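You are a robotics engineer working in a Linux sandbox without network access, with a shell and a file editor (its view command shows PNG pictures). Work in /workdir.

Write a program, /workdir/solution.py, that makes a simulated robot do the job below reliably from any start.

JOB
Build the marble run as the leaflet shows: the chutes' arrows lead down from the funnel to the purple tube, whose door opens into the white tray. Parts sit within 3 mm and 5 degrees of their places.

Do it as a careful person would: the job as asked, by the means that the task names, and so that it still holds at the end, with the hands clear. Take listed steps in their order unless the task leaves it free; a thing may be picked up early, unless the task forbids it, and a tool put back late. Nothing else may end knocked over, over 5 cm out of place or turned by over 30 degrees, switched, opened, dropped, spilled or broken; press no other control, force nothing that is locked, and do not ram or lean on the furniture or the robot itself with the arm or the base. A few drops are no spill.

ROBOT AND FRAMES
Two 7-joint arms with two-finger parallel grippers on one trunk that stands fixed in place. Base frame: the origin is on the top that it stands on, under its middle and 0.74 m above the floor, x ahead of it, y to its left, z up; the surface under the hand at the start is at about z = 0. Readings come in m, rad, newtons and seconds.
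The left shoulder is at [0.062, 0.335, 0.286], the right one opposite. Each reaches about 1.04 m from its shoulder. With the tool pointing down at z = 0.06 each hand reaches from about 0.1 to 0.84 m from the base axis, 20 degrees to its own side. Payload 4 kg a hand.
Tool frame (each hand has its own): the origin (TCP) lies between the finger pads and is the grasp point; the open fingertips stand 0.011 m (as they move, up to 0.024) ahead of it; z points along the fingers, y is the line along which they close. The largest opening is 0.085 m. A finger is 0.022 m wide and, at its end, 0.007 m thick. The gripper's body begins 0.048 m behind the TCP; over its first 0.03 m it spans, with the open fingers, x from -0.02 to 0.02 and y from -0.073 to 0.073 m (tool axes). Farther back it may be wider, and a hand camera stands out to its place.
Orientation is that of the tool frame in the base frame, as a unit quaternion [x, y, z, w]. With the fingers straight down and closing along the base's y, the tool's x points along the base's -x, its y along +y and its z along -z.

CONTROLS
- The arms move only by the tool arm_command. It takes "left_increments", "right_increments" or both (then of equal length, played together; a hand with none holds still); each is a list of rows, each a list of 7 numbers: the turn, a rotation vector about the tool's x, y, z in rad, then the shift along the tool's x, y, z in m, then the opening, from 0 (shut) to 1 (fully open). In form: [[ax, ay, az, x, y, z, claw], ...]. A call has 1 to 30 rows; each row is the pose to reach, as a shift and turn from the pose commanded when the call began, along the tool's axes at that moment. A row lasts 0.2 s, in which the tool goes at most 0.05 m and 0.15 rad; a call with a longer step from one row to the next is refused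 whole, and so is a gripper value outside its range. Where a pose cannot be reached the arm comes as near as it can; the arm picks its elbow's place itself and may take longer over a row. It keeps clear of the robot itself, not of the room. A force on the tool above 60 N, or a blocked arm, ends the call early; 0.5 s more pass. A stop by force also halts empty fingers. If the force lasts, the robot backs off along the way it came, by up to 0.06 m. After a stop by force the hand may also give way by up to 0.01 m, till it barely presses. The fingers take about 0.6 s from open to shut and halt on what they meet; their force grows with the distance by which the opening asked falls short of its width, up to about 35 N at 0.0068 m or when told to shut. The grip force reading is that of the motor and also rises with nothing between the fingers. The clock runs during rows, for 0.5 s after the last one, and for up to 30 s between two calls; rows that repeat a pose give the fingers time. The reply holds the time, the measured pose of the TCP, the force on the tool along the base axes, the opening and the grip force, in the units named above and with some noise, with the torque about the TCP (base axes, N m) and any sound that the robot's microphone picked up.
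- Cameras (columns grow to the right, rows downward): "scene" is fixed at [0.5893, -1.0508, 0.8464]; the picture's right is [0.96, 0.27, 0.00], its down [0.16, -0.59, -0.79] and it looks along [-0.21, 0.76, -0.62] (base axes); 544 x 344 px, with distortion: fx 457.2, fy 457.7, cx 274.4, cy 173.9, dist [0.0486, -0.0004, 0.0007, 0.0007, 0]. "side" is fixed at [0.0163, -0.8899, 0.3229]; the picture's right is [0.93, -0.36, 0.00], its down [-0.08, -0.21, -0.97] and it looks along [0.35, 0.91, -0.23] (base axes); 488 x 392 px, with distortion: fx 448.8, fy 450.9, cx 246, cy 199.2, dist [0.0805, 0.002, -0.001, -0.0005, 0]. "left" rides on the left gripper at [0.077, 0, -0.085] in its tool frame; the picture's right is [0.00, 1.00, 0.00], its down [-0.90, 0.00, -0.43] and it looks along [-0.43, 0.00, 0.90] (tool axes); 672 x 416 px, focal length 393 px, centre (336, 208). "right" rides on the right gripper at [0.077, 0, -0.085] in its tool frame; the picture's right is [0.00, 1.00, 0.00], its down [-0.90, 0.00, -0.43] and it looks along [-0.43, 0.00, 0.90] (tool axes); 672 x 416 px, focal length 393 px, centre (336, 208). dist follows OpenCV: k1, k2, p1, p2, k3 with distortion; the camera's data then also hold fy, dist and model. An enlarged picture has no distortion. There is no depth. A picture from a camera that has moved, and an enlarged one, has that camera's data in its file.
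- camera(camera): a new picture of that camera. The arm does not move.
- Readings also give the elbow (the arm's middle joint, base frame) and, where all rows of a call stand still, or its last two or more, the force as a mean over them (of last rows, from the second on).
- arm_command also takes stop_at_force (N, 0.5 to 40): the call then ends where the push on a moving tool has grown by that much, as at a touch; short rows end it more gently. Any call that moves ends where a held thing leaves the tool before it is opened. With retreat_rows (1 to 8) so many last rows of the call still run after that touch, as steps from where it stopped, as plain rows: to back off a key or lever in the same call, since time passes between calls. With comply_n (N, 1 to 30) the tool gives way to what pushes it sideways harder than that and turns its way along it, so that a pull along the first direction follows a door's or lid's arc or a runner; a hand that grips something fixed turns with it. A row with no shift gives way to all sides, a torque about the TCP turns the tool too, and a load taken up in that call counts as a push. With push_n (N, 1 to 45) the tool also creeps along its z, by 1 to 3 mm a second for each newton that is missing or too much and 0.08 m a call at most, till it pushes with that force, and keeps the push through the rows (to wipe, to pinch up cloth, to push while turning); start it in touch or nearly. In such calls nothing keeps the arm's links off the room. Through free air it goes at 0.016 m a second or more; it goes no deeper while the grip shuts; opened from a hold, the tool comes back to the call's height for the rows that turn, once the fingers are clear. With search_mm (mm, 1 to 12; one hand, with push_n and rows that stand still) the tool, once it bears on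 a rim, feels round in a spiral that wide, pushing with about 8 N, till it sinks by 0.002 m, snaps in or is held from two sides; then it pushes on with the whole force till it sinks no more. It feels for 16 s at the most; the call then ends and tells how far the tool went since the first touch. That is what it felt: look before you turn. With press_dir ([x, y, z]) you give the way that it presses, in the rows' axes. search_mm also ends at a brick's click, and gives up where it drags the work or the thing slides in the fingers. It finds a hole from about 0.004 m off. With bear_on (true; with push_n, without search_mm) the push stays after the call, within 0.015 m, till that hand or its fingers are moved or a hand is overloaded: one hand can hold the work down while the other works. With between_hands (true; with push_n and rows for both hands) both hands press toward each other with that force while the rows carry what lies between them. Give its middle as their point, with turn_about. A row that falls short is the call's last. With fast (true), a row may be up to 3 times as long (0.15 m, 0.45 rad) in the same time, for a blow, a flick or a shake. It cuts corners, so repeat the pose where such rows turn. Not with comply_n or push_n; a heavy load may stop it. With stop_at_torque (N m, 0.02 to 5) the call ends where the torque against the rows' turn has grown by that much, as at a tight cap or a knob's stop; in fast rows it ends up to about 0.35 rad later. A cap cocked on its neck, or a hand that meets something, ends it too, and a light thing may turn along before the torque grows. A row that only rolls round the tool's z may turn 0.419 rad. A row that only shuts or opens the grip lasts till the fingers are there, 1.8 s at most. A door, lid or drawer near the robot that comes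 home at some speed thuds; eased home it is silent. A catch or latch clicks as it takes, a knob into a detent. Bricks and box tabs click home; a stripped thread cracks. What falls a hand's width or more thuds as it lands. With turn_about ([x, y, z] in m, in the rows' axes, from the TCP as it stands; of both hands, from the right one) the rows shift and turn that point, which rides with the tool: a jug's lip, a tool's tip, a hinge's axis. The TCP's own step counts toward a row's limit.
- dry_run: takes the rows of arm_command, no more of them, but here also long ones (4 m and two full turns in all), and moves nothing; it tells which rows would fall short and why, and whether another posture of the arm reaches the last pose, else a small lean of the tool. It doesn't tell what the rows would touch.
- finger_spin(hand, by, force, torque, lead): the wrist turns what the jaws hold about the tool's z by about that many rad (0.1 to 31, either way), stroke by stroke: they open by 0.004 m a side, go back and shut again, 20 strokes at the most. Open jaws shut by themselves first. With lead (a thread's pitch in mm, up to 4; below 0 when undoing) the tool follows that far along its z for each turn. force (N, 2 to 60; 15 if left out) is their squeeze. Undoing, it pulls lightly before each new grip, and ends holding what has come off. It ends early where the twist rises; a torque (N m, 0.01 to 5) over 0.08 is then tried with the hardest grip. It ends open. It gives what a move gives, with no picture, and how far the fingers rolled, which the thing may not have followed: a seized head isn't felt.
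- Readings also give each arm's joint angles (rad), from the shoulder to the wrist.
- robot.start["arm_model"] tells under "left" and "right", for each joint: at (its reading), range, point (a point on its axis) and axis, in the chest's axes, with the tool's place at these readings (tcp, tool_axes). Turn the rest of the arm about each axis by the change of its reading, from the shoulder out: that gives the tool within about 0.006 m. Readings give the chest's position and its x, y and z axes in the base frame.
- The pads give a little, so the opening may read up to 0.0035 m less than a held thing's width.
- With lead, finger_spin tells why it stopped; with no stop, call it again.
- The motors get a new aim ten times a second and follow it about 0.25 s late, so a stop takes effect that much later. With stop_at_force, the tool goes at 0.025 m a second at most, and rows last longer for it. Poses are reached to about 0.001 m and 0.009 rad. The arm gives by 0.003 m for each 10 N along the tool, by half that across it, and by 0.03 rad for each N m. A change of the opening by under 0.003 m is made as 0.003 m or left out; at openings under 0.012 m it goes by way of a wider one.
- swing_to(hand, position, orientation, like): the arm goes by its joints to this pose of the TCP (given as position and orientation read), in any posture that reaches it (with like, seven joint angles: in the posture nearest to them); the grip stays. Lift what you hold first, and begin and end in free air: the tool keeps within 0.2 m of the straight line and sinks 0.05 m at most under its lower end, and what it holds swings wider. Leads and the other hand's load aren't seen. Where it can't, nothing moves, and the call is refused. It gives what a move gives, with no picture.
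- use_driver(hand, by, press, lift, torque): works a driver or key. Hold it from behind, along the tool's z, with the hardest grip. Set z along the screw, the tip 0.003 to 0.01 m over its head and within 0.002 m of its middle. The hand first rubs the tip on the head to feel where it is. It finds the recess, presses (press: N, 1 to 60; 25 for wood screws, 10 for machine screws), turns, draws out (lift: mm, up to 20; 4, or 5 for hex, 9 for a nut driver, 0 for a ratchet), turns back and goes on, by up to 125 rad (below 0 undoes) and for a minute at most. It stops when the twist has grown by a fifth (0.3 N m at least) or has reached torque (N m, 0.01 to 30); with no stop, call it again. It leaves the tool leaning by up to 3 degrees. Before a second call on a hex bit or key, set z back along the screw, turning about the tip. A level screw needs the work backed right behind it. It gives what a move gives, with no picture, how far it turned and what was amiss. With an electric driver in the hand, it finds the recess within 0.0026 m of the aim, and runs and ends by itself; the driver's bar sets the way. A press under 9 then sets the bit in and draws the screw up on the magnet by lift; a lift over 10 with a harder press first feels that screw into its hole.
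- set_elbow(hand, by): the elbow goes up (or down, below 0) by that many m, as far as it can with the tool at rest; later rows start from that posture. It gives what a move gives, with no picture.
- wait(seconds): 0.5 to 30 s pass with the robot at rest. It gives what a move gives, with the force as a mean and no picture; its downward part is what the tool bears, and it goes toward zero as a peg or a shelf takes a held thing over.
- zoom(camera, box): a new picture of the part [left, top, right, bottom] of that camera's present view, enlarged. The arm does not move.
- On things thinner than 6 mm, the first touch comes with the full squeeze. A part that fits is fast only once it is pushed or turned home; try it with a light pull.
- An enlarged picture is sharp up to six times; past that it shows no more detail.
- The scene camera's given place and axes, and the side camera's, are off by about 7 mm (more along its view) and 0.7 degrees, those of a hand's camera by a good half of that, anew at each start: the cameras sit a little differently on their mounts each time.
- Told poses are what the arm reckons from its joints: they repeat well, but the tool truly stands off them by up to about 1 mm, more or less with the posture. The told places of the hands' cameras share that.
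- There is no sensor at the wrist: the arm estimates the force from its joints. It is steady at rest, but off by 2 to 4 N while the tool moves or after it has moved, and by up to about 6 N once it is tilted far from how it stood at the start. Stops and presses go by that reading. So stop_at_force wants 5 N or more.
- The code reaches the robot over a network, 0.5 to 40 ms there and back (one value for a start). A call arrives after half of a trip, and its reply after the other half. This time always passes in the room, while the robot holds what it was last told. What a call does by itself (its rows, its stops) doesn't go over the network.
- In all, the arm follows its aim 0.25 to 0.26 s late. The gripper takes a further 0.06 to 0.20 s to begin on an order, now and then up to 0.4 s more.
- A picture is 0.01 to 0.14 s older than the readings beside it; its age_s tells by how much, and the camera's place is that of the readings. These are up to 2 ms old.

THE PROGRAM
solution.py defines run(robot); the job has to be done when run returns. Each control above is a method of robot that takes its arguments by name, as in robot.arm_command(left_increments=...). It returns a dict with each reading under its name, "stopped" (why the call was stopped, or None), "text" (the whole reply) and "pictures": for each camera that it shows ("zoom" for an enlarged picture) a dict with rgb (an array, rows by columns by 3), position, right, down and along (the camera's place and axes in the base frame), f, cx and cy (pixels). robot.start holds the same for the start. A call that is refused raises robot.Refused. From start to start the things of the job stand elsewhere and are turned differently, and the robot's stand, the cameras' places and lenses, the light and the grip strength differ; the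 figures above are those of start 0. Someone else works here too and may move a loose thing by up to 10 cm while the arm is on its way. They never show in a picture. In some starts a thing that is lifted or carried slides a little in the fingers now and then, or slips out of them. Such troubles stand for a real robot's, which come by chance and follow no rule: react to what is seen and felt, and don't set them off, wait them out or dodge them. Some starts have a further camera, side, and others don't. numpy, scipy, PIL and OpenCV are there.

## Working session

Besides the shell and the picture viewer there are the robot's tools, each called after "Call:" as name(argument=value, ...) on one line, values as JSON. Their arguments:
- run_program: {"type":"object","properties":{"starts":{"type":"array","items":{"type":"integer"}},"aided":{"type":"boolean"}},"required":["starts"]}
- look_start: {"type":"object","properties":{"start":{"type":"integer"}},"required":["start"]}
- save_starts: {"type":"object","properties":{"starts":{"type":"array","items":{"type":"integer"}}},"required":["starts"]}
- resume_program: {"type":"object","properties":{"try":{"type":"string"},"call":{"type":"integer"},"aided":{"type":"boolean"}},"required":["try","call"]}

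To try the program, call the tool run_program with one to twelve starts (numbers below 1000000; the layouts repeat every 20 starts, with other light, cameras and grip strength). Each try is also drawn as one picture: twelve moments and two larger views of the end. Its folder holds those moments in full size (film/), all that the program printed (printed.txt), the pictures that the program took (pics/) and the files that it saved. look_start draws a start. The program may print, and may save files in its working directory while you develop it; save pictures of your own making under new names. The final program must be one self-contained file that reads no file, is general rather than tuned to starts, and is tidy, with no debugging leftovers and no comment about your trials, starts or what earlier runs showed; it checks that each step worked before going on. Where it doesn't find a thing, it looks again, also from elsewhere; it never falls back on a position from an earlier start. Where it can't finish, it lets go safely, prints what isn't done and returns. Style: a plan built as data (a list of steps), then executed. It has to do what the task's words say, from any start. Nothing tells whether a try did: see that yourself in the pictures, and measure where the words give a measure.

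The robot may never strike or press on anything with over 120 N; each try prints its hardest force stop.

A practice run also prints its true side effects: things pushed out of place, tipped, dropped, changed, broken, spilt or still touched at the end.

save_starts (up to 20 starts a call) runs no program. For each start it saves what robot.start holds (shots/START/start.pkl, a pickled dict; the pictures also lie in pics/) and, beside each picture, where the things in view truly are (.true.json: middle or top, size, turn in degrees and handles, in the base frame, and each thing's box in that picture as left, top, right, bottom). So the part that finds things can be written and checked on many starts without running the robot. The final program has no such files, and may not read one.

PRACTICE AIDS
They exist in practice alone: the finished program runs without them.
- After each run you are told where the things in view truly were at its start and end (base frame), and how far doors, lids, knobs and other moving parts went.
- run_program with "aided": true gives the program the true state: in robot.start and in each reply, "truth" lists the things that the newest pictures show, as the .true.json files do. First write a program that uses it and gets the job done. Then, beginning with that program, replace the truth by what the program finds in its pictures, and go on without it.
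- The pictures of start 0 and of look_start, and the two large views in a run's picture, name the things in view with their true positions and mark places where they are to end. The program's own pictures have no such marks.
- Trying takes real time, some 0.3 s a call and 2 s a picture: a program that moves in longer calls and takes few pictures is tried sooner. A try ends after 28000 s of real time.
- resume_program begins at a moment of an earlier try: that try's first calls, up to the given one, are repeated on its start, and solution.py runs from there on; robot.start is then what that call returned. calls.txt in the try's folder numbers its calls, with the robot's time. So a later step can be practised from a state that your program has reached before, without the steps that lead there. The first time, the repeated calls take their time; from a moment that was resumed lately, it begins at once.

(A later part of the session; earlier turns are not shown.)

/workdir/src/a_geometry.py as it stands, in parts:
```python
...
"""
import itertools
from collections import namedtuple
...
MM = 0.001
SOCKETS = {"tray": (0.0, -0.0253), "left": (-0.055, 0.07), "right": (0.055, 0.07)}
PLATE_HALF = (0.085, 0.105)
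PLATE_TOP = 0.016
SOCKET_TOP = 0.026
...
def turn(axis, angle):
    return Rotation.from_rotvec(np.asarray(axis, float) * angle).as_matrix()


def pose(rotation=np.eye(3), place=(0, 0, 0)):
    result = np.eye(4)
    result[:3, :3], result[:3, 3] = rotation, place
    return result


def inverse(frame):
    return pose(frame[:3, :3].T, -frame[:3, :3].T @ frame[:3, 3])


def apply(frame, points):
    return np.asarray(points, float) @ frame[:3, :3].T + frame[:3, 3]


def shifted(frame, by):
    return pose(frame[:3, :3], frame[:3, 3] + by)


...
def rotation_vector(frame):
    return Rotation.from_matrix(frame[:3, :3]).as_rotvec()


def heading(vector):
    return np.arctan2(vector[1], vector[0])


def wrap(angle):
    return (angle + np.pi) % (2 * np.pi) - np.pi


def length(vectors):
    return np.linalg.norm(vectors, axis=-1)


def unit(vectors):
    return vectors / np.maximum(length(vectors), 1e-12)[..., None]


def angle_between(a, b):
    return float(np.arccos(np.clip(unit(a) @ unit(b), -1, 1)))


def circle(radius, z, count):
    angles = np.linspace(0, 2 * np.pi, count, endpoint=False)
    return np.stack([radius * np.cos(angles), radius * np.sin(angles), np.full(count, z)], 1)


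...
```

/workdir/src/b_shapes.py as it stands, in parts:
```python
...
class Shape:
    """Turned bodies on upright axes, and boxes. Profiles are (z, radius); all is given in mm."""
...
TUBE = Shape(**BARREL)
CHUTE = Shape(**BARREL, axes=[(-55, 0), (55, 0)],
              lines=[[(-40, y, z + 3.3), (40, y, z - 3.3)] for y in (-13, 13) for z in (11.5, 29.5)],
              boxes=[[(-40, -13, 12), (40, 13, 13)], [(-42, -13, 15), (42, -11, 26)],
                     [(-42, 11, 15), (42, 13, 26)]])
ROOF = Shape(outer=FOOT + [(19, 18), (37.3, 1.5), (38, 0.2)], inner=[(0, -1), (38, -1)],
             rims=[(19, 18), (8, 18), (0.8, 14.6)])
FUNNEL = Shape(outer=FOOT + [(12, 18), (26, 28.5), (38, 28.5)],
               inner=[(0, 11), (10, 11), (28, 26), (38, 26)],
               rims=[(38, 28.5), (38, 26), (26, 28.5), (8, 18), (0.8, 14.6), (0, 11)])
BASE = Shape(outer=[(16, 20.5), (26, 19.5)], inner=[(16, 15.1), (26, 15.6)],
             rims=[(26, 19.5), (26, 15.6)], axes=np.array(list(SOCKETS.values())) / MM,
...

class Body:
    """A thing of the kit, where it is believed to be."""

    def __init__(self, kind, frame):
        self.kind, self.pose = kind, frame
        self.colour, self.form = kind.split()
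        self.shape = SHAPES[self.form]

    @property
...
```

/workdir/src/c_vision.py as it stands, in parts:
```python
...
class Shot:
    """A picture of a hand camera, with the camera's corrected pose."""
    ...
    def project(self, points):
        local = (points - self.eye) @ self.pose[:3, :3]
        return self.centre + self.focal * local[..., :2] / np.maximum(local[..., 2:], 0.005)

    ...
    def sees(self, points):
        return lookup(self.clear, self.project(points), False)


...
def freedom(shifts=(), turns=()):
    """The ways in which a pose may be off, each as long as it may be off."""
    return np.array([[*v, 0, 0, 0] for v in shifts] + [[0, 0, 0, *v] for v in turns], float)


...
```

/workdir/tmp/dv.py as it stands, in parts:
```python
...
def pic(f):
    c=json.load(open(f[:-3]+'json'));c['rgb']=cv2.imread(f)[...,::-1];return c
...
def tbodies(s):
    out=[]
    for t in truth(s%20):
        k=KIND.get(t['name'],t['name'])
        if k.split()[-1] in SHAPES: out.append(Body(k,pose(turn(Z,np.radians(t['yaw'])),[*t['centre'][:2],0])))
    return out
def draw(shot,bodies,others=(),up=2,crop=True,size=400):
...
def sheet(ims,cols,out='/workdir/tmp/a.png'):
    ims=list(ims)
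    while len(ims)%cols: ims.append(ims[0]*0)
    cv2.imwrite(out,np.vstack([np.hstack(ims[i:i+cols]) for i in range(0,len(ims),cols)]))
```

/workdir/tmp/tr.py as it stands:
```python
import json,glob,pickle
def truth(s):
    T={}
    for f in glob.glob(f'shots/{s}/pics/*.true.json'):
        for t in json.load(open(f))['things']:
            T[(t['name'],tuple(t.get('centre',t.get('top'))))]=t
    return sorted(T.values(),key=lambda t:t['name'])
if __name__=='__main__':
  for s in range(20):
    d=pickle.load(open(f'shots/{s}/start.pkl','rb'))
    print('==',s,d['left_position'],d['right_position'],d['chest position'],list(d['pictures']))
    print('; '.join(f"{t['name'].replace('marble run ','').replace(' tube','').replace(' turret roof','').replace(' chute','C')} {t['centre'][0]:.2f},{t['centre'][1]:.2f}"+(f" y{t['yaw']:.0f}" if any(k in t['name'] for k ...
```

View /workdir/tmp/a.png

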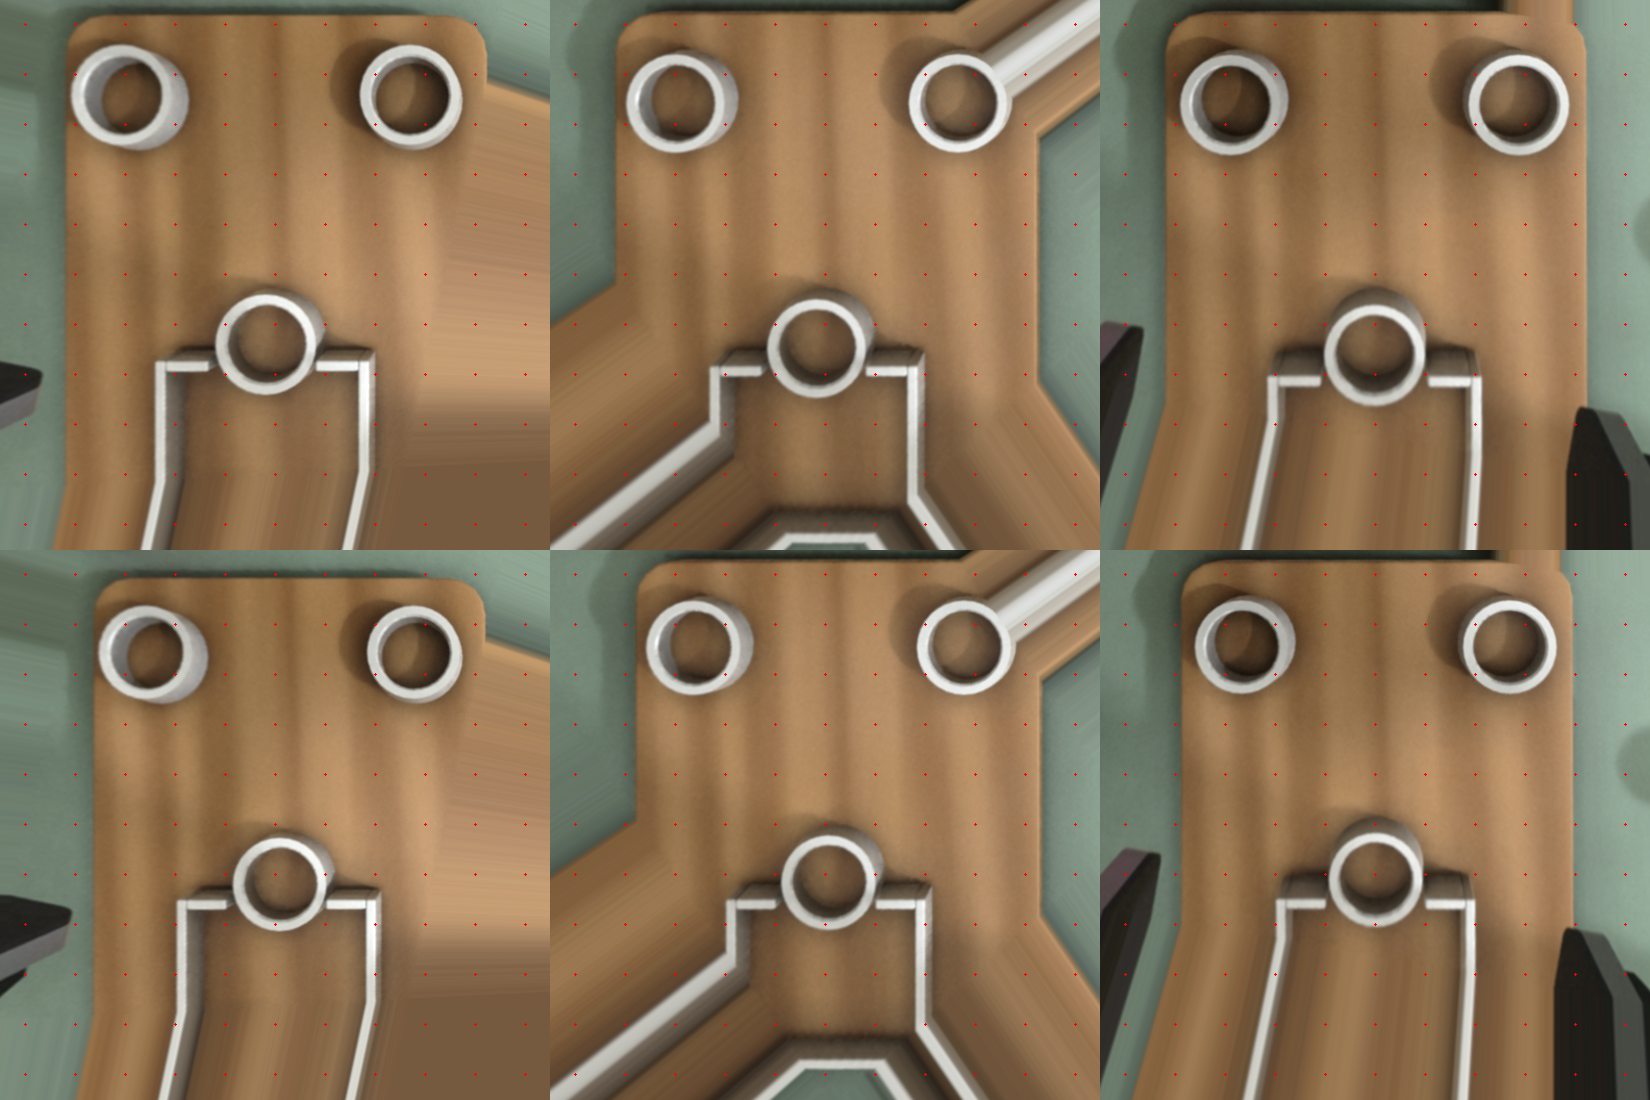

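```bash
cd /workdir; python3 - <<'E'
import re
s=open('src/b_shapes.py').read()
a=s.index('BASE = Shape(');b=s.index('class Body')
s=s[:a]+'''COLLAR = dict(outer=[(15, 19), (26, 19)], inner=[(15, 15), (25.2, 15), (26, 15.6)], rims=[(26, 19), (25.8, 15.2)])
SOCKET = Shape(**COLLAR)
BASE = Shape(**COLLAR, axes=np.array(list(SOCKETS.values())) / MM,
             boxes=[[(-85, -105, 0), (85, 105, 15)], [(-40, -100, 15), (40, -96, 30)],
                    [(-40, -100, 15), (-36, -30, 30)], [(36, -100, 15), (40, -30, 30)],
                    [(-40, -34, 15), (-20, -30, 30)], [(20, -34, 15), (40, -30, 30)]])
SHAPES = {"tube": TUBE, "chute": CHUTE, "roof": ROOF, "funnel": FUNNEL, "socket": SOCKET, "base": BASE}


'''+s[b:]
open('src/b_shapes.py','w').write(s)
s=open('src/a_geometry.py').read()
s=s.replace('{"tray": (0.0, -0.0253), "left": (-0.055, 0.07), "right": (0.055, 0.07)}','{"tray": (0.0, -0.025), "left": (-0.055, 0.0703), "right": (0.055, 0.0703)}').replace('PLATE_TOP = 0.016','PLATE_TOP = 0.015')
open('src/a_geometry.py','w').write(s)
E
python3 - <<'E'
import pickle,numpy as np
from scipy.spatial.transform import Rotation as R
out=[]
for s in range(20):
    d=pickle.load(open(f'/workdir/shots/{s}/start.pkl','rb'))
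    if s<3: print(d['chest position'],d['chest axes'],d['arm_model']['left'].keys() if isinstance(d['arm_model']['left'],dict) else '')
    for h in('left','right'):
        p=d['pictures'][h];T=R.from_quat(d[h+'_orientation']).as_matrix()
        out.append(np.r_[T.T@(np.array(p['position'])-d[h+'_position']),T.T@p['along'],p['f'],p['cx'],p['cy'],p['rgb'].shape[:2]])
out=np.array(out);np.set_printoptions(suppress=True,precision=4,linewidth=150);print(out.mean(0),out.std(0),sep='\n')
print(d['arm_model']['left']); print(d['pictures']['left'].keys())
E
cat runs/006_start2/printed.txt | cut -c1-250 | head -14; ls runs/006_start2
```

```text
[-0.0001, 0.0, 0.2856] [[1.0, 0.0004, 0.0], [-0.0004, 1.0, 0.0], [0.0, 0.0, 1.0]] dict_keys(['at', 'range', 'point', 'axis', 'slides', 'tcp', 'tool_axes'])
[0.0001, -0.0, 0.2859] [[1.0, 0.0004, 0.0], [-0.0004, 1.0, 0.0], [0.0, 0.0, 1.0]] dict_keys(['at', 'range', 'point', 'axis', 'slides', 'tcp', 'tool_axes'])
[-0.0002, 0.0002, 0.2858] [[1.0, 0.0004, 0.0], [-0.0004, 1.0, 0.0], [0.0, 0.0, 1.0]] dict_keys(['at', 'range', 'point', 'axis', 'slides', 'tcp', 'tool_axes'])
[  0.0768   0.      -0.0848  -0.4302  -0.0003   0.9027 393.4    336.     208.     416.     672.    ]
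[0.0004 0.0002 0.0002 0.0009 0.0013 0.0004 0.     0.     0.     0.     0.    ]
{'at': [-0.05864, 0.32673, -0.65188, 1.60919, 0.20385, 1.27636, 2.51153], 'range': [[-3.05433, 3.05433], [-2.19911, 2.19911], [-3.05433, 3.05433], [0.03491, 2.53073], [-3.05433, 3.05433], [-2.04204, 2.04204], [-3.05433, 3.05433]], 'point': [[0.06, 0.33, -0.1283], [0.0597, 0.3354, 0.0], [0.1267, 0.3457, 0.1993], [0.1908, 0.3444, 0.3998], [0.3488, 0.222, 0.3403], [0.4307, 0.1624, 0.3094], [0.4303, 0.1622, 0.142]], 'axis': [[0.0, 0.0, -1.0], [-0.0587, 0.9983, 0.0], [0.3204, 0.0188, 0.9471], [0.5269, 0.8273, -0.1947], [0.7743, -0.5617, -0.2914], [0.5869, 0.8096, -0.0011], [-0.0016, -0.0002, -1.0]], 'slides': [False, False, False, False, False, False, False], 'tcp': [0.4301, 0.1622, -0.0001], 'tool_axes': [[-1.0, -0.0027, 0.0016], [-0.0027, 1.0, -0.0001], [-0.0016, -0.0002, -1.0]]}
dict_keys(['position', 'right', 'down', 'along', 'f', 'cx', 'cy', 'age_s', 'rgb'])
left go [0.44   0.0391 0.4   ] err [-0.6  0.3  1.1] rerr [-0.002 -0.002  0.   ] f [-1.4  0.7 -1.3] w 0.0852 t 1.4 None [] [0.471, 0.424, -0.321, 1.038, 0.131, 1.693, 2.391]
right go [ 0.4129 -0.3532  0.4   ] err [0.  0.  0.1] rerr [ 0.002 -0.004 -0.002] f [-0.6  0.9 -2.3] w 0.0852 t 2.3 None [] [2.021, -0.625, 1.265, 1.491, 0.613, 1.81, 2.492]
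left swing [0.44 0.26 0.4 ] err [-0.4 -0.4  0.3] rerr [ 0.0022  0.0017 -0.0018] f [-1.1  1.1 -0.5] t 10.5 None [ 0.22  0.03  0.    1.55  0.04  1.37 -0.22] [0.274, 0.026, 0.063, 1.552, 0.042, 1.368, -0.215]
right swing [ 0.44 -0.26  0.4 ] err [ 0.3  0.4 -0.4] rerr [-0.0004  0.0036  0.004 ] f [-1.5 -2.3  1.3] t 19.0 None [ 0.22  0.03  0.    1.55  0.04  1.37 -0.22] [0.478, 0.024, 0.278, 1.557, 0.031, 1.37, -0.202]
left swing [0.42 0.04 0.4 ] err [-0.1 -0.2 -0.1] rerr [0.     0.0049 0.    ] f [-0.8  1.9  0.8] t 21.5 None [ 0.82  0.19  0.    1.39  0.22  1.36 -0.85] [0.819, 0.195, -0.002, 1.382, 0.22, 1.363, -0.843]
left swing [0.34 0.15 0.36] err [0.  0.3 0.6] rerr [ 0.0002 -0.004   0.004 ] f [1.5 1.1 1.1] t 23.2 None [ 0.52  0.11  0.    1.57 -0.05  1.54 -0.52] [0.581, 0.106, 0.07, 1.578, -0.056, 1.541, -0.513]
left swing [ 0.4189 -0.1288  0.1306] err [0.1 0.3 0.1] rerr [0.0023 0.0038 0.0029] f [-1.1  1.5  0.3] t 32.3 None [0.91 0.8  0.   1.23 0.   1.11 2.41] [0.876, 0.801, -0.054, 1.227, 0.042, 1.117, 2.379]
left swing [ 0.4133 -0.121   0.1306] err [-0.2 -0.1  0.3] rerr [0.0002 0.0028 0.001 ] f [-0.7  1.7 -0.4] t 38.6 None [ 0.91  0.78  0.    1.28 -0.    1.09  0.81] [0.894, 0.777, -0.017, 1.278, 0.012, 1.089, 0.801]
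REFUSED it found no way there; nothing moved [ 0.91  0.87  0.    0.64 -0.    1.63  0.  ]
left swing [ 0.4057 -0.1269  0.1306] err [ 0.3 -0.1 -0.3] rerr [-0.004   0.0002  0.0006] f [-0.4 -0.4  0.2] t 46.0 None [ 0.92  0.78  0.    1.28  0.    1.09 -0.81] [0.92, 0.775, 0.0, 1.279, -0.003, 1.084, -0.801]
left swing [ 0.4117 -0.1343  0.1306] err [ 0.2  0.  -0.1] rerr [-0.0014  0.0015  0.0021] f [-1.3  0.6  0.7] t 52.2 None [ 0.92  0.8   0.    1.23  0.    1.11 -2.41] [0.939, 0.796, 0.037, 1.237, -0.031, 1.108, -2.386]
left swing [0.44 0.26 0.4 ] err [ 0.6 -0.1 -0.2] rerr [-0.0044  0.0036  0.0036] f [-2.4  1.  -1. ] t 60.2 None [ 0.22  0.03  0.    1.55  0.04  1.37 -0.22] [0.23, 0.03, 0.023, 1.55, 0.037, 1.367, -0.215]
right swing [ 0.42 -0.04  0.4 ] err [ 0.   0.5 -0.5] rerr [-0.0029 -0.001   0.0056] f [-2.   0.6  0.5] t 62.8 None [ 0.82  0.19  0.    1.39  0.22  1.36 -0.85] [0.843, 0.192, 0.026, 1.389, 0.218, 1.354, -0.838]
right swing [ 0.34 -0.15  0.36] err [ 0.  -0.3 -0.1] rerr [ 0.004  -0.002  -0.0002] f [-2.9  2.2 -1.5] t 64.5 None [ 0.52  0.11  0.    1.57 -0.05  1.54 -0.52] [0.527, 0.108, 0.01, 1.58, -0.052, 1.538, -0.513]
calls.txt
film
film.png
pics
printed.txt
solution.py
```

```bash
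cd /workdir; python3 tmp/tr.py | grep -v '^==' | cut -c1-700 | sed -n '1p;3p;6p'; python3 -c "
import sys;sys.path.insert(0,'tmp')
from tr import truth
for t in truth(0):
    print({k:v for k,v in t.items() if k!='box'})
" | cut -c1-170 | grep -v 'tube\|chute\|roof'
```

```text
blueC 0.14,0.10 y-79; greenC 0.36,0.20 y-77; jupiter ball 0.42,-0.47 T3; base 0.35,-0.01 y-96; leaflet 0.65,-0.00 y-93; orangeC 0.44,0.21 y88; pink 0.40,-0.28; pink 0.44,-0.22; purple exit 0.34,-0.22; redC 0.12,-0.13 y-45; teal funnel 0.51,-0.34; yellow 0.28,-0.39; yellow 0.25,-0.24; yellow 0.29,-0.31; yellow 0.18,-0.36; yellow 0.43,-0.40
blueC 0.13,0.15 y-10; greenC 0.40,0.13 y-90; jupiter ball 0.42,-0.57 T3; base 0.37,-0.13 y-88; leaflet 0.68,-0.06 y-90; orangeC 0.51,0.08 y97; pink 0.50,-0.26; pink 0.34,-0.30; purple exit 0.44,-0.33; redC 0.17,-0.02 y10; teal funnel 0.33,-0.44; yellow 0.22,-0.29; yellow 0.20,-0.09; yellow 0.55,-0.35; yellow 0.14,-0.18; yellow 0.41,-0.41
blueC 0.17,0.41 y-105; blue marble 0.56,-0.13; greenC 0.31,0.39 y-102; green marble 0.56,-0.16; base 0.29,0.15 y-92; orangeC 0.39,0.36 y100; pink 0.38,-0.06; pink 0.25,-0.01; purple exit 0.25,-0.16; redC 0.09,0.13 y-89; teal funnel 0.10,-0.22; yellow 0.21,0.29; yellow 0.12,0.01; yellow 0.31,0.02; yellow 0.20,-0.09; yellow 0.47,-0.20
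{'name': 'jupiter ball', 'centre': [0.421, -0.475, 0.052], 'size': [0.044, 0.044, 0.094], 'yaw': -170.0, 'tilt': 3, 'foot_top_z': [0.004, 0.101]}
{'name': 'marble run base', 'centre': [0.354, -0.013, 0.015], 'size': [0.17, 0.21, 0.03], 'yaw': -96.0, 'tilt': 0, 'foot_top_z': [0.0, 0.03]}
{'name': 'marble run leaflet', 'centre': [0.654, -0.004, 0.133], 'size': [0.42, 0.193, 0.265], 'yaw': -93.0, 'tilt': 0, 'foot_top_z': [0.0, 0.265]}
{'name': 'teal funnel', 'centre': [0.508, -0.338, 0.019], 'size': [0.058, 0.058, 0.038], 'yaw': -16.0, 'tilt': 0, 'foot_top_z': [0.0, 0.038]}
```

```bash
cd /workdir; cat > src/d_arm.py <<'E'
# ---------------------------------------------------------------------------- the arms

UPPER_ARM, FOREARM, HAND = 0.4208, 0.3143, 0.3095
JOINT_LOW = np.array([-3.05, -0.45, -3.05, 0.25, -1.9, 0.2, -3.05])
JOINT_HIGH = np.array([3.05, 2.2, 3.05, 2.53, 1.9, 2.04, 3.05])
DOWN = np.diag([1.0, -1.0, -1.0])
WIDEST = 0.085
ROW_TIME, ROW_TURN, MOST_ROWS = 0.2, 0.13, 30


class Trouble(Exception):
    """Something did not go as planned."""


def pointing(yaw, tilt=0.0):
    """Tool axes with the camera on the side that yaw heads for. Tilt raises that side."""
    return turn(Z, yaw) @ turn(Y, -tilt) @ DOWN


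class Arm:
    def __init__(self, robot, side):
        self.robot, self.side = robot, side
        self.sign = 1 if side == "left" else -1
        self.shoulder = np.add(robot.start["chest position"], (0.06, 0.33 * self.sign, 0))
        self.mount, self.gains, self.claw = np.eye(4), 1.0, 1.0
        self.read(robot.start)

    def read(self, reply):
        def reading(name):
            return np.array(reply[f"{self.side}_{name}"])
        self.pose = pose(Rotation.from_quat(reading("orientation")).as_matrix(), reading("position"))
        self.joints, self.width = reading("joint angles"), float(reading("gripper_width"))
        self.force = reading("mean force" if f"{self.side}_mean force" in reply else "force")
        return reply.get("stopped")

    def wrist(self, tools):
        return tools[..., :3, 3] - HAND * tools[..., :3, 2] - self.shoulder

    def posture(self, tools):
        """The joint angles for these tool poses with the elbow at its highest."""
        wrist = self.wrist(tools)
        way, out = np.arctan2(wrist[..., 1], wrist[..., 0]), length(wrist[..., :2])
        cosine = (length(wrist) ** 2 - UPPER_ARM ** 2 - FOREARM ** 2) / (2 * UPPER_ARM * FOREARM)
        bend = np.arccos(np.clip(cosine, -1, 1))
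        lean = np.arctan2(out, wrist[..., 2]) - np.arctan2(np.sin(bend), UPPER_ARM / FOREARM + np.cos(bend))
        forearm = Rotation.from_euler("ZY", np.stack([way, lean + bend], -1).reshape(-1, 2)).inv()
        rest = forearm.as_matrix().reshape(way.shape + (3, 3)) @ tools[..., :3, :3]
        return np.stack([-self.sign * way, lean, 0 * way, bend,
                         self.sign * np.arctan2(rest[..., 1, 2], rest[..., 0, 2]),
                         np.arccos(np.clip(rest[..., 2, 2], -1, 1)),
                         self.sign * np.arctan2(-rest[..., 2, 1], rest[..., 2, 0])], -1)

    def leeway(self, tools):
        """How far the joints stay from the ends of their working ranges."""
        joints = self.posture(tools)
        return np.minimum(joints - JOINT_LOW, JOINT_HIGH - joints).min(-1)

    def polar(self, tool):
        """A pose as the wrist's heading and distance, the tool's height, its roll and its lean."""
        wrist, pointer = self.wrist(tool), tool[:3, 2]
        lean = unit(np.cross(-Z, pointer)) * angle_between(-Z, pointer)
        yaw = heading(turn(lean, -1) @ tool[:3, 0])
        return np.r_[heading(wrist), length(wrist[:2]), tool[2, 3], wrap(yaw - heading(wrist)), turn(Z, -yaw) @ lean]

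    def arc(self, start, end, count=25):
        """Poses on the way round the shoulder from start to end."""
        tools = []
        for way, out, height, roll, *lean in np.linspace(self.polar(start), self.polar(end), count):
            axes = turn(Z, way + roll) @ turn(lean, 1) @ DOWN
            place = self.shoulder + turn(Z, way) @ X * out + HAND * axes[:, 2]
            tools.append(pose(axes, (*place[:2], height)))
        return np.array(tools)

    def command(self, tools, **options):
        rows = [[*rotation_vector(step).tolist(), *step[:3, 3].tolist(), self.claw]
                for step in inverse(self.pose) @ np.array(tools)]
        return self.read(self.robot.arm_command(**{f"{self.side}_increments": rows}, **options))

    def move(self, *targets, speed=0.2, rest=0, **options):
        """Goes through the targets. Returns why it stopped early, or None."""
        way = np.array([self.pose, *targets])
        turns = Rotation.from_matrix(way[:, :3, :3])
        rows = np.maximum(length(np.diff(way[:, :3, 3], axis=0)) / (speed * ROW_TIME),
                          (turns[:-1].inv() * turns[1:]).magnitude() / ROW_TURN)
        marks = np.r_[0, np.cumsum(rows + 1e-6)]
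        times = np.linspace(0, marks[-1], int(np.ceil(marks[-1])) + 1)[1:]
        places = np.stack([np.interp(times, marks, way[:, i, 3]) for i in range(3)], 1)
        tools = [pose(*both) for both in zip(Slerp(marks, turns)(times).as_matrix(), places)]
        while tools:
            rolled = np.abs(self.posture(np.array(tools))[:, 6] - self.posture(self.pose)[6]) > 1.7
            count = min(MOST_ROWS - rest, np.argmax(np.r_[rolled, True]) + 1)
            part, tools = tools[:count], tools[count:]
            stopped = self.command(part + part[-1:] * (0 if tools else rest), **options)
            if stopped:
                return stopped
            if tools:
                self.raise_elbow()
        return None

    def swing(self, tool):
        return self.read(self.robot.swing_to(
            hand=self.side, position=tool[:3, 3].tolist(), like=self.posture(tool).tolist(),
            orientation=Rotation.from_matrix(tool[:3, :3]).as_quat().tolist()))

    def raise_elbow(self):
        """Rows let the elbow wander sideways; this puts it back."""
        drift = np.abs(self.joints - self.posture(self.pose))
        if drift[2] > 0.7 or drift[4] > 0.25:
            with contextlib.suppress(self.robot.Refused):
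                self.swing(self.pose)

    def grip(self, opening):
        self.claw = float(np.clip(opening / WIDEST, 0, 1))
        self.command([self.pose] * 2)

    def look(self, at=None):
        """A picture of the hand's camera, enlarged on the given points if there are any."""
        if at is None:
            picture = self.robot.camera(camera=self.side)["pictures"][self.side]
        else:
            lens = self.robot.start["pictures"][self.side]
            size = np.array(lens["rgb"].shape[1::-1])
            local = apply(inverse(self.pose @ CAMERA @ self.mount), at)
            pixels = np.clip(size / 2 + lens["f"] * local[:, :2] / np.maximum(local[:, 2:], 0.01), 0, size)
            half = size / 2 * max((np.ptp(pixels, axis=0) / size).max(), 0.2)
            middle = np.clip((pixels.min(0) + pixels.max(0)) / 2, half, size - half)
            box = np.r_[middle - half, middle + half].round().astype(int).tolist()
            picture = self.robot.zoom(camera=self.side, box=box)["pictures"]["zoom"]
        return Shot(picture, self.mount, self.gains, self.width)


E
python3 - <<'E'
s=open('src/a_geometry.py').read()
s=s.replace('import itertools','import contextlib\nimport itertools').replace('import Rotation','import Rotation, Slerp')
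open('src/a_geometry.py','w').write(s)
E
cat > dev/probe.py <<'E'
np.set_printoptions(precision=2,suppress=True,linewidth=200)
LOG=open('log.txt','w')
def log(*a): print(*a,file=LOG,flush=True)
def calib(arm,base):
    obs=[];m=apply(base.pose,BASE.axes.mean(0)+Z*.026);hd=heading(m-arm.shoulder)
    for roll,h,side in ((-2.2,.13,.04),(-.8,.13,-.05),(0,.22,0),(.8,.13,.05),(2.2,.13,-.04)):
        R=pointing(hd+roll);T=pose(R,m+R@[0,side,-h])
        arm.move(*arm.arc(arm.pose,T),rest=2);log('q',arm.joints,arm.posture(arm.pose))
        sh=arm.look(apply(base.pose,np.vstack([circle(.04,.026,12)+a for a in BASE.axes])))
        r=fit(sh,base,freedom([X*.014,Y*.014,Z*.008],[Z*.05]))
        for k,a in enumerate(BASE.axes):
            so=Body('wooden socket',r.body.pose@pose(place=a))
            if sh.sees(apply(so.pose,circle(.02,.026,20))).mean()<.8: continue
            q=fit(sh,so,freedom([X*.002,Y*.002]));obs.append((sh.told,sh.focal,sh.centre,k,sh.project(apply(q.body.pose,Z*.026))))
    def un(x): return pose(turn(x[3:6],1),x[:3]),base.pose@pose(turn(Z,x[8]),[x[6],x[7],0])
    def res(x):
        M,Bp=un(x);out=[]
        for told,f,c,k,px in obs:
            l=apply(inverse(told@M),apply(Bp,BASE.axes[k]+Z*.026));out+=list((l[:2]-(px-c)/f*l[2])/MM)
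        return np.array(out)
    r=least_squares(res,np.zeros(9));log('cal',len(obs),r.x*1e3,np.sqrt(np.mean(r.fun**2)))
    arm.mount,base.pose=un(r.x)
def run(robot):
    T={}
    for t in robot.start['truth']: T.setdefault(t['name'],[]).append(pose(turn(Z,np.radians(t['yaw'])),[*t['centre'][:2],0]))
    L=Arm(robot,'left');A=Arm(robot,'right');base=Body('wooden base',T['marble run base'][0])
    for a in (L,A): a.move(pose(a.pose[:3,:3],[min(a.pose[0,3],.44),a.pose[1,3],.4]))
    for a in (L,A): a.swing(pose(pointing(0,.2),[.44,a.sign*.3,.4]))
    calib(A,base)
    log('before elbow',A.joints);o=robot.set_elbow(hand='right',by=0.1);A.read(o);log(o['text'][:300],A.joints)
    tube=Body('yellow tube',min(T['yellow tube'],key=lambda p:length(p[:2,3]-(.43,-.4))))
    G=pose(pointing(0),tube.pose[:3,3]+Z*.042);A.claw=.056/.085
    A.move(*A.arc(A.pose,shifted(G,Z*.12)),shifted(G,Z*.04),rest=2)
    sh=A.look();f=fit(sh,tube,freedom([X*.01,Y*.01]));log('tube',(f.body.pose-tube.pose)[:3,3]/MM,f.support);tube=f.body
    G=pose(pointing(0),tube.pose[:3,3]+Z*.042);A.move(G,speed=.05,rest=1);A.grip(.028);log('w',A.width,A.force)
    sh=A.look();f=fit(sh,tube,freedom([X*.004,Y*.004]));grip=inverse(A.pose)@f.body.pose;log('grip',grip[:3,3]/MM,f.support)
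    def inhand(sh):
        R=A.pose[:3,:3];f=fit(sh,Body('yellow tube',A.pose@grip),freedom([R[:,0]*.005,R[:,1]*.002,R[:,2]*.005],[R[:,1]*.1]))
        g=inverse(A.pose)@f.body.pose;log('inhand',g[:3,3]/MM,g[:3,2]*1e3,f.support);return f.body
    inhand(sh)
    so=Body('wooden socket',base.pose@pose(place=BASE.axes[2]));P=pose(pointing(.7),apply(so.pose,Z*.06))
    A.move(*A.arc(shifted(A.pose,Z*.12),shifted(P,Z*.1)),shifted(P,Z*.055),rest=2)
    sh=A.look();held=inhand(sh);f=fit(sh,so,freedom([X*.004,Y*.004]),[held]);log('socket',(f.body.pose-so.pose)[:3,3]/MM,f.support);so=f.body
    for off in ((0,0),(.6,0),(-.6,0),(0,1.2),(1.2,0),(0,-1.8)):
        R=pointing(.7);P=pose(R,apply(so.pose,Z*.018)-R@grip[:3,3])
        A.move(shifted(P,Z*.02),speed=.05,rest=2)
        sh=A.look(apply(so.pose,np.vstack([circle(.024,.026,12),circle(.022,.085,12)])));held=inhand(sh)
        f=fit(sh,so,freedom([X*.004,Y*.004]),[held]);log('socket',(f.body.pose-so.pose)[:3,3]/MM,f.support);so=f.body
        P=pose(R,apply(so.pose,Z*.018)-R@grip[:3,3]+R@[*off,0]*MM)
        A.move(shifted(P,Z*.012),speed=.02,rest=2);f0=A.force;log('OFF',off,(A.pose-P)[:3,3]/MM,f0)
        for k in range(9):
            d=(A.pose-P)[:3,3]
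            st=A.move(shifted(A.pose,-Z*.002-(d*[1,1,0] if k==0 else 0)),speed=.005,rest=3);log('  ',k,(A.pose-P)[:3,3]/MM,A.force-f0,st)
            if (A.force-f0)[2]>18:break
        if off==(0,0):A.look()
        for k in range(3):
            st=A.move(shifted(A.pose,Z*.005),speed=.01,rest=3);log('  up',k,(A.pose-P)[:3,3]/MM,A.force-f0,st)
        if off==(0,0):A.look()
E
cat src/[a-d]_*.py dev/probe.py > solution.py
```

```text
(no output)
```

Call:
run_program(starts=[0], aided=true)

```text
start 0: the program ran to its end; ended at 189 s after 114 calls; force stops 0; side effects: run tube is still touched; picture: runs/007_start0/film.png
truly, at the start (base frame, m): marble run base middle [0.354, -0.013, 0.015], turned -96.0 degrees; purple exit tube middle [0.337, -0.223, 0.022], turned 144.0 degrees; yellow tube middle [0.283, -0.387, 0.022], turned 30.0 degrees; yellow tube middle [0.247, -0.245, 0.022], turned 3.0 degrees; yellow tube middle [0.292, -0.314, 0.022], turned 137.0 degrees; yellow tube middle [0.183, -0.36, 0.022], turned -132.0 degrees; yellow tube middle [0.429, -0.398, 0.022], turned -126.0 degrees; green chute middle [0.365, 0.195, 0.022], turned -77.0 degrees; blue chute middle [0.136, 0.105, 0.022], turned -79.0 degrees; orange chute middle [0.443, 0.214, 0.022], turned 88.0 degrees; red chute middle [0.124, -0.13, 0.022], turned -45.0 degrees; teal funnel middle [0.508, -0.338, 0.019], turned -16.0 degrees; pink turret roof middle [0.401, -0.284, 0.019], turned 21.0 degrees; pink turret roof middle [0.438, -0.223, 0.019], turned -100.0 degrees; marble run leaflet middle [0.654, -0.004, 0.133], turned -93.0 degrees; jupiter ball middle [0.421, -0.475, 0.052], turned -170.0 degrees
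truly, at the end (base frame, m): marble run base middle [0.355, -0.012, 0.015], turned -95.0 degrees; purple exit tube middle [0.337, -0.223, 0.022], turned 144.0 degrees; yellow tube middle [0.283, -0.387, 0.022], turned 30.0 degrees; yellow tube middle [0.247, -0.245, 0.022], turned 3.0 degrees; yellow tube middle [0.292, -0.314, 0.022], turned 137.0 degrees; yellow tube middle [0.183, -0.36, 0.022], turned -132.0 degrees; yellow tube middle [0.42, -0.073, 0.052], turned -85.0 degrees; green chute middle [0.365, 0.195, 0.022], turned -77.0 degrees; blue chute middle [0.136, 0.105, 0.022], turned -79.0 degrees; orange chute middle [0.443, 0.214, 0.022], turned 88.0 degrees; red chute middle [0.124, -0.13, 0.022], turned -45.0 degrees; teal funnel middle [0.508, -0.338, 0.019], turned -16.0 degrees; pink turret roof middle [0.401, -0.284, 0.019], turned 21.0 degrees; pink turret roof middle [0.438, -0.223, 0.019], turned -100.0 degrees; marble run leaflet middle [0.654, -0.004, 0.133], turned -93.0 degrees; blue marble middle [0.608, -0.28, 0.017], turned 90.0 degrees
```

```bash
cd /workdir; cat runs/007_start0/log.txt; ls runs/007_start0/pics/*.png
```

```text
q [ 0.9   0.45  0.13  1.81 -0.07  0.89 -2.19] [ 0.81  0.45  0.    1.81  0.    0.89 -2.26]
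q [ 0.69  0.59 -0.22  1.57  0.15  0.99 -0.99] [ 0.83  0.58  0.    1.57  0.    0.99 -0.88]
q [ 0.45  0.45 -0.44  1.54  0.2   1.2  -0.17] [ 0.75  0.4   0.    1.55 -0.    1.19  0.01]
q [ 0.33  0.66 -0.58  1.56  0.39  1.04  0.54] [ 0.68  0.58  0.    1.58 -0.    0.98  0.87]
q [ 0.06  0.67 -0.99  1.78  0.64  1.05  1.66] [ 0.7   0.45  0.    1.81 -0.    0.89  2.26]
cal 15 [ 2.42 -2.62  0.17  6.36 -0.95 -0.03 -0.75 -0.87  6.33] 0.1152807430819257
before elbow [ 0.06  0.67 -0.99  1.78  0.64  1.05  1.66]
clock: 37.1
left_position: [0.44, 0.2996, 0.4001]
left_orientation: [0.995, -0.001, 0.099, 0.002]
left_force: [0.1, -0.2, -0.6]
left_wrist_torque: [0.09, -0.02, -0.03]
left_gripper_width: 0.0852
left_grip_force: 0.0
left_joint angles: [0.187, 0.012, 0.099, 1.567, 0.012, 1.365, -0.086]
left_elbow: [0 [ 0.62  0.45 -0.11  1.8   0.06  0.89  2.2 ]
tube [0.03 0.73 0.  ] 0.8303571428571429
w 0.036 [ 1.82 -0.13  2.  ]
grip [-0.68  0.11 42.4 ] 0.8524590163934426
inhand [-0.7   0.11 42.93] [ -12.      0.   -999.93] 0.9186991869918699
inhand [-0.74  0.24 42.93] [  -5.34    0.   -999.99] 0.8934426229508197
socket [-0.01 -0.49  0.  ] 0.9913793103448276
inhand [-0.2   0.3  42.56] [  -4.93    0.   -999.99] 0.888
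socket [ 0.17 -0.03  0.  ] 0.7831325301204819
OFF (0, 0) [ 0.03  0.31 11.8 ] [ 0.47 -0.17  1.33]
   0 [ 0.23 -0.59  9.8 ] [-1.03  0.39 -0.77] None
   1 [ 0.33 -0.39  7.6 ] [ 1.24 -0.06 -0.2 ] None
   2 [ 0.33 -0.29  6.7 ] [ 0.35 -0.01  0.46] None
   3 [ 0.23 -0.09  6.5 ] [-1.   -0.76  5.04] None
   4 [-0.07 -0.09  6.3 ] [-2.32 -1.57  9.26] None
   5 [-0.27 -0.29  5.8 ] [-3.64 -2.4  13.6 ] None
   6 [-0.37 -0.29 -0.3 ] [-2.63 -2.02  6.56] None
   7 [-0.37 -0.29 -0.3 ] [-2.85 -2.68 10.76] None
   8 [-0.37 -0.29 -0.3 ] [-3.34 -3.23 12.91] None
  up 0 [-0.37 -0.19 -0.3 ] [-1.36 -1.69  4.48] None
  up 1 [ 0.13 -0.19  3.9 ] [ 0.14 -0.18 -1.41] None
  up 2 [ 0.13 -0.19  8.6 ] [-1.26  0.2  -2.41] None
inhand [-0.29  0.26 42.41] [ -10.02    0.   -999.95] 0.9047619047619048
socket [0.16 0.08 0.  ] 0.7261904761904762
OFF (0.6, 0) [-0.3   0.24 11.5 ] [ 1.84 -1.05  0.45]
   0 [-0.1   0.44 10.6 ] [-0.18 -0.99 -0.38] None
   1 [0.   0.34 8.2 ] [-1.18 -0.58  0.81] None
   2 [0.   0.14 6.7 ] [-1.2  -1.18  1.74] None
   3 [-0.1   0.14  6.6 ] [-2.21 -1.96  5.22] None
   4 [-0.2   0.04  6.5 ] [-3.45 -2.86  9.45] None
   5 [-0.4  -0.06  6.3 ] [-4.64 -3.75 13.68] None
   6 [-0.4  -0.16  6.2 ] [-7.11 -4.99 18.42] None
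  up 0 [-0.4  -0.06  6.1 ] [-4.03 -2.7   7.92] None
  up 1 [0.7  0.14 7.8 ] [-1.18 -0.33  0.55] None
  up 2 [ 0.3  -0.06 12.9 ] [-0.64  1.28  0.76] None
inhand [-0.    0.23 42.16] [ -10.87    0.   -999.94] 0.912
socket [0.09 0.04 0.  ] 0.7682926829268293
OFF (-0.6, 0) [-0.17 -0.33 11.7 ] [ 1.59 -0.69  0.66]
   0 [ 0.03 -0.23  9.5 ] [0.82 0.76 1.24] None
   1 [ 0.03 -0.13  7.3 ] [-0.17  0.9   2.38] None
   2 [ 0.03 -0.03  5.  ] [-0.86  1.8   1.75] None
   3 [-0.07  0.07  3.4 ] [-0.69  2.88  1.37] None
   4 [0.13 0.27 1.3 ] [-0.21  1.11  0.59] None
   5 [ 0.13  0.17 -0.3 ] [-0.02  0.72  1.19] None
   6 [ 0.23  0.17 -0.3 ] [-0.51  0.47  4.58] None
   7 [ 0.23  0.27 -0.4 ] [-1.66 -0.57  9.01] None
   8 [ 0.23  0.27 -0.5 ] [-3.15 -1.63 12.61] None
  up 0 [ 0.23  0.27 -0.5 ] [-0.7   0.29  2.34] None
  up 1 [-0.07  0.07  3.6 ] [-2.56  0.2  -1.61] None
  up 2 [ 0.03 -0.03  8.5 ] [-1.72  1.67 -0.02] None
inhand [-0.23 -0.05 41.93] [  -5.79    0.   -999.98] 0.8951612903225806
socket [-0.1   0.26  0.  ] 0.6428571428571429
OFF (0, 1.2) [-0.1   0.65 12.3 ] [ 1.51 -0.28 -0.28]
   0 [ 0.5  -0.15 10.1 ] [-0.5  -1.64  0.02] None
   1 [ 0.4  -0.25  7.7 ] [-0.85 -0.06  1.05] None
   2 [ 0.5  -0.05  7.  ] [-1.13  1.31  0.73] None
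   3 [0.1  0.25 6.4 ] [-2.48  0.77  4.94] None
   4 [-0.3   0.25  6.1 ] [-3.74  0.42  9.86] None
   5 [-0.4   0.25  6.  ] [-5.5 -0.3 12.5] None
   6 [-0.9   0.35  5.6 ] [-6.83 -1.05 16.73] None
   7 [-1.1   0.75  4.9 ] [-8.11 -1.74 20.4 ] None
  up 0 [ 0.   -0.05  1.1 ] [-0.55  0.42  1.49] None
  up 1 [ 0.2  -0.15  6.1 ] [-0.57  1.31  0.46] None
  up 2 [ 0.7  -0.35 11.2 ] [-1.82 -0.65 -0.07] None
inhand [-0.29  0.11 41.27] [  -9.77    0.   -999.95] 0.9186991869918699
socket [ 0.88 -0.82  0.  ] 0.7647058823529411
OFF (1.2, 0) [-0.32  0.47 12.1 ] [-0.27  1.2  -0.73]
   0 [ 0.28 -0.33  9.8 ] [ 0.59 -0.13  1.69] None
   1 [ 0.38 -0.03  8.6 ] [ 1.32 -0.77  1.02] None
   2 [ 0.48 -0.03  6.4 ] [-0.46  0.12  2.07] None
   3 [ 0.38 -0.03  6.3 ] [-1.95 -0.7   6.41] None
   4 [ 0.18 -0.03  6.1 ] [-3.24 -1.56 10.58] None
   5 [-0.02 -0.23  5.9 ] [-4.38 -2.52 14.82] None
   6 [-0.32 -0.43  5.6 ] [-5.05 -2.93 16.75] None
   7 [ 0.38 -0.13 -1.8 ] [ 0.86 -1.71  7.16] None
   8 [ 0.28 -0.13 -1.8 ] [-0.37 -2.83 11.73] None
  up 0 [ 0.18 -0.43 -1.  ] [ 1.41 -1.44  1.7 ] None
  up 1 [ 0.48 -0.13  4.1 ] [ 0.36 -2.12  0.59] None
  up 2 [ 0.08 -0.53  9.  ] [ 1.02 -1.41  1.75] None
inhand [-0.22  0.22 40.74] [  -6.84    0.   -999.98] 0.9098360655737705
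socket [1.26 0.96 0.  ] 0.7272727272727273
OFF (0, -1.8) [ 0.5  -0.09 12.1 ] [1.2  1.24 2.21]
   0 [ 0.2  -0.19  9.9 ] [ 0.44  0.32 -0.3 ] None
   1 [ 0.2  -0.19  7.9 ] [-0.42 -0.15 -1.62] None
   2 [-0.1  -0.09  6.8 ] [-1.01 -0.97 -1.15] None
   3 [ 0.4  -0.39  5.3 ] [-0.15 -0.76  2.12] None
   4 [ 0.8  -0.59  5.  ] [ 0.04 -3.29  6.45] None
   5 [ 0.9  -0.79  4.5 ] [ 0.45 -3.92  9.81] None
   6 [ 0.9  -0.99  4.3 ] [-0.37 -4.39 12.  ] None
   7 [ 0.3  -0.69 -2.  ] [-0.43 -2.34  5.58] None
   8 [ 0.4  -0.69 -2.  ] [-1.73 -3.69 10.07] None
  up 0 [ 0.1   0.11 -0.8 ] [-0.58 -2.35 -0.62] None
  up 1 [ 0.1  -0.09  4.  ] [-0.4  -1.88 -1.34] None
  up 2 [-0.5  -0.39  9.6 ] [-0.4  -0.89 -1.28] None
runs/007_start0/pics/000_left.png
runs/007_start0/pics/000_right.png
runs/007_start0/pics/000_scene.png
runs/007_start0/pics/000_side.png
runs/007_start0/pics/009_zoom.png
runs/007_start0/pics/012_zoom.png
runs/007_start0/pics/014_zoom.png
runs/007_start0/pics/017_zoom.png
runs/007_start0/pics/019_zoom.png
runs/007_start0/pics/026_right.png
runs/007_start0/pics/030_right.png
runs/007_start0/pics/032_right.png
runs/007_start0/pics/035_zoom.png
runs/007_start0/pics/049_right.png
runs/007_start0/pics/054_right.png
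runs/007_start0/pics/056_zoom.png
runs/007_start0/pics/072_zoom.png
runs/007_start0/pics/091_zoom.png
runs/007_start0/pics/108_zoom.png
runs/007_start0/pics/125_zoom.png
```

```bash
cd /workdir; cat > tmp/m1.py <<'E'
from dv import *
def mnt(v): v=np.array(v)*1e-3;return pose(turn(v[3:],1),v[:3])
ML=mnt([4.19,-.79,-5.74,3.61,-8.55,6.6]);MR=mnt([2.42,-2.62,.17,6.36,-.95,-.03])
B=tbodies(0);ims=[]
for n,kind in ((63,'purple tube'),(66,'purple tube'),(86,'pink roof'),(89,'pink roof'),(106,'teal funnel'),(109,'teal funnel'),(146,'green chute'),(148,'green chute')):
    f=glob.glob(f'runs/005_start0/pics/{n:03d}_*.png')[0];sh=Shot(pic(f),ML if 'left' in f else MR,opening=.085 if n in(63,86,106,146) else .026 if n==148 else .056 if n==109 else .036)
    b=min([b for b in B if b.kind==kind],key=lambda b:length(b.middle-sh.tool[:3,3]))
    r=fit(sh,b,freedom([X*.006,Y*.006],[Z*.05] if 'chute' in kind else []));print(n,(r.body.pose-b.pose)[:3,3]/MM,r.support)
    ims.append(draw(sh,[r.body],up=4,size=440))
sheet(ims,4)
f=glob.glob('runs/005_start0/pics/146*.png')[0];g=glob.glob('runs/005_start0/pics/148*.png')[0]
o=[]
for f,w in((f,.085),(g,.026),('runs/007_start0/pics/026_right.png',.056),('runs/007_start0/pics/032_right.png',.036)):
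    sh=Shot(pic(f),ML if 'left' in f else MR,opening=w);im=cv2.imread(f);e=cv2.Canny(sh.clear.astype(np.uint8)*255,50,100);im[e>0]=(0,0,255);o.append(im)
sheet(o,2,'tmp/b.png')
E
python3 tmp/m1.py
```

```text
63 [-0.24  0.46  0.  ] 0.8237885462555066
66 [-0.79  0.13  0.  ] 0.8656716417910447
86 [-0.06  0.36  0.  ] 0.9917355371900827
89 [-0.07  0.11  0.  ] 0.7924528301886793
106 [-0.34  0.67  0.  ] 0.966996699669967
109 [ 0.67 -0.02  0.  ] 0.7969543147208121
146 [-0.13  0.6   0.  ] 0.7965116279069767
148 [0.61 6.21 0.  ] 0.3097165991902834
```

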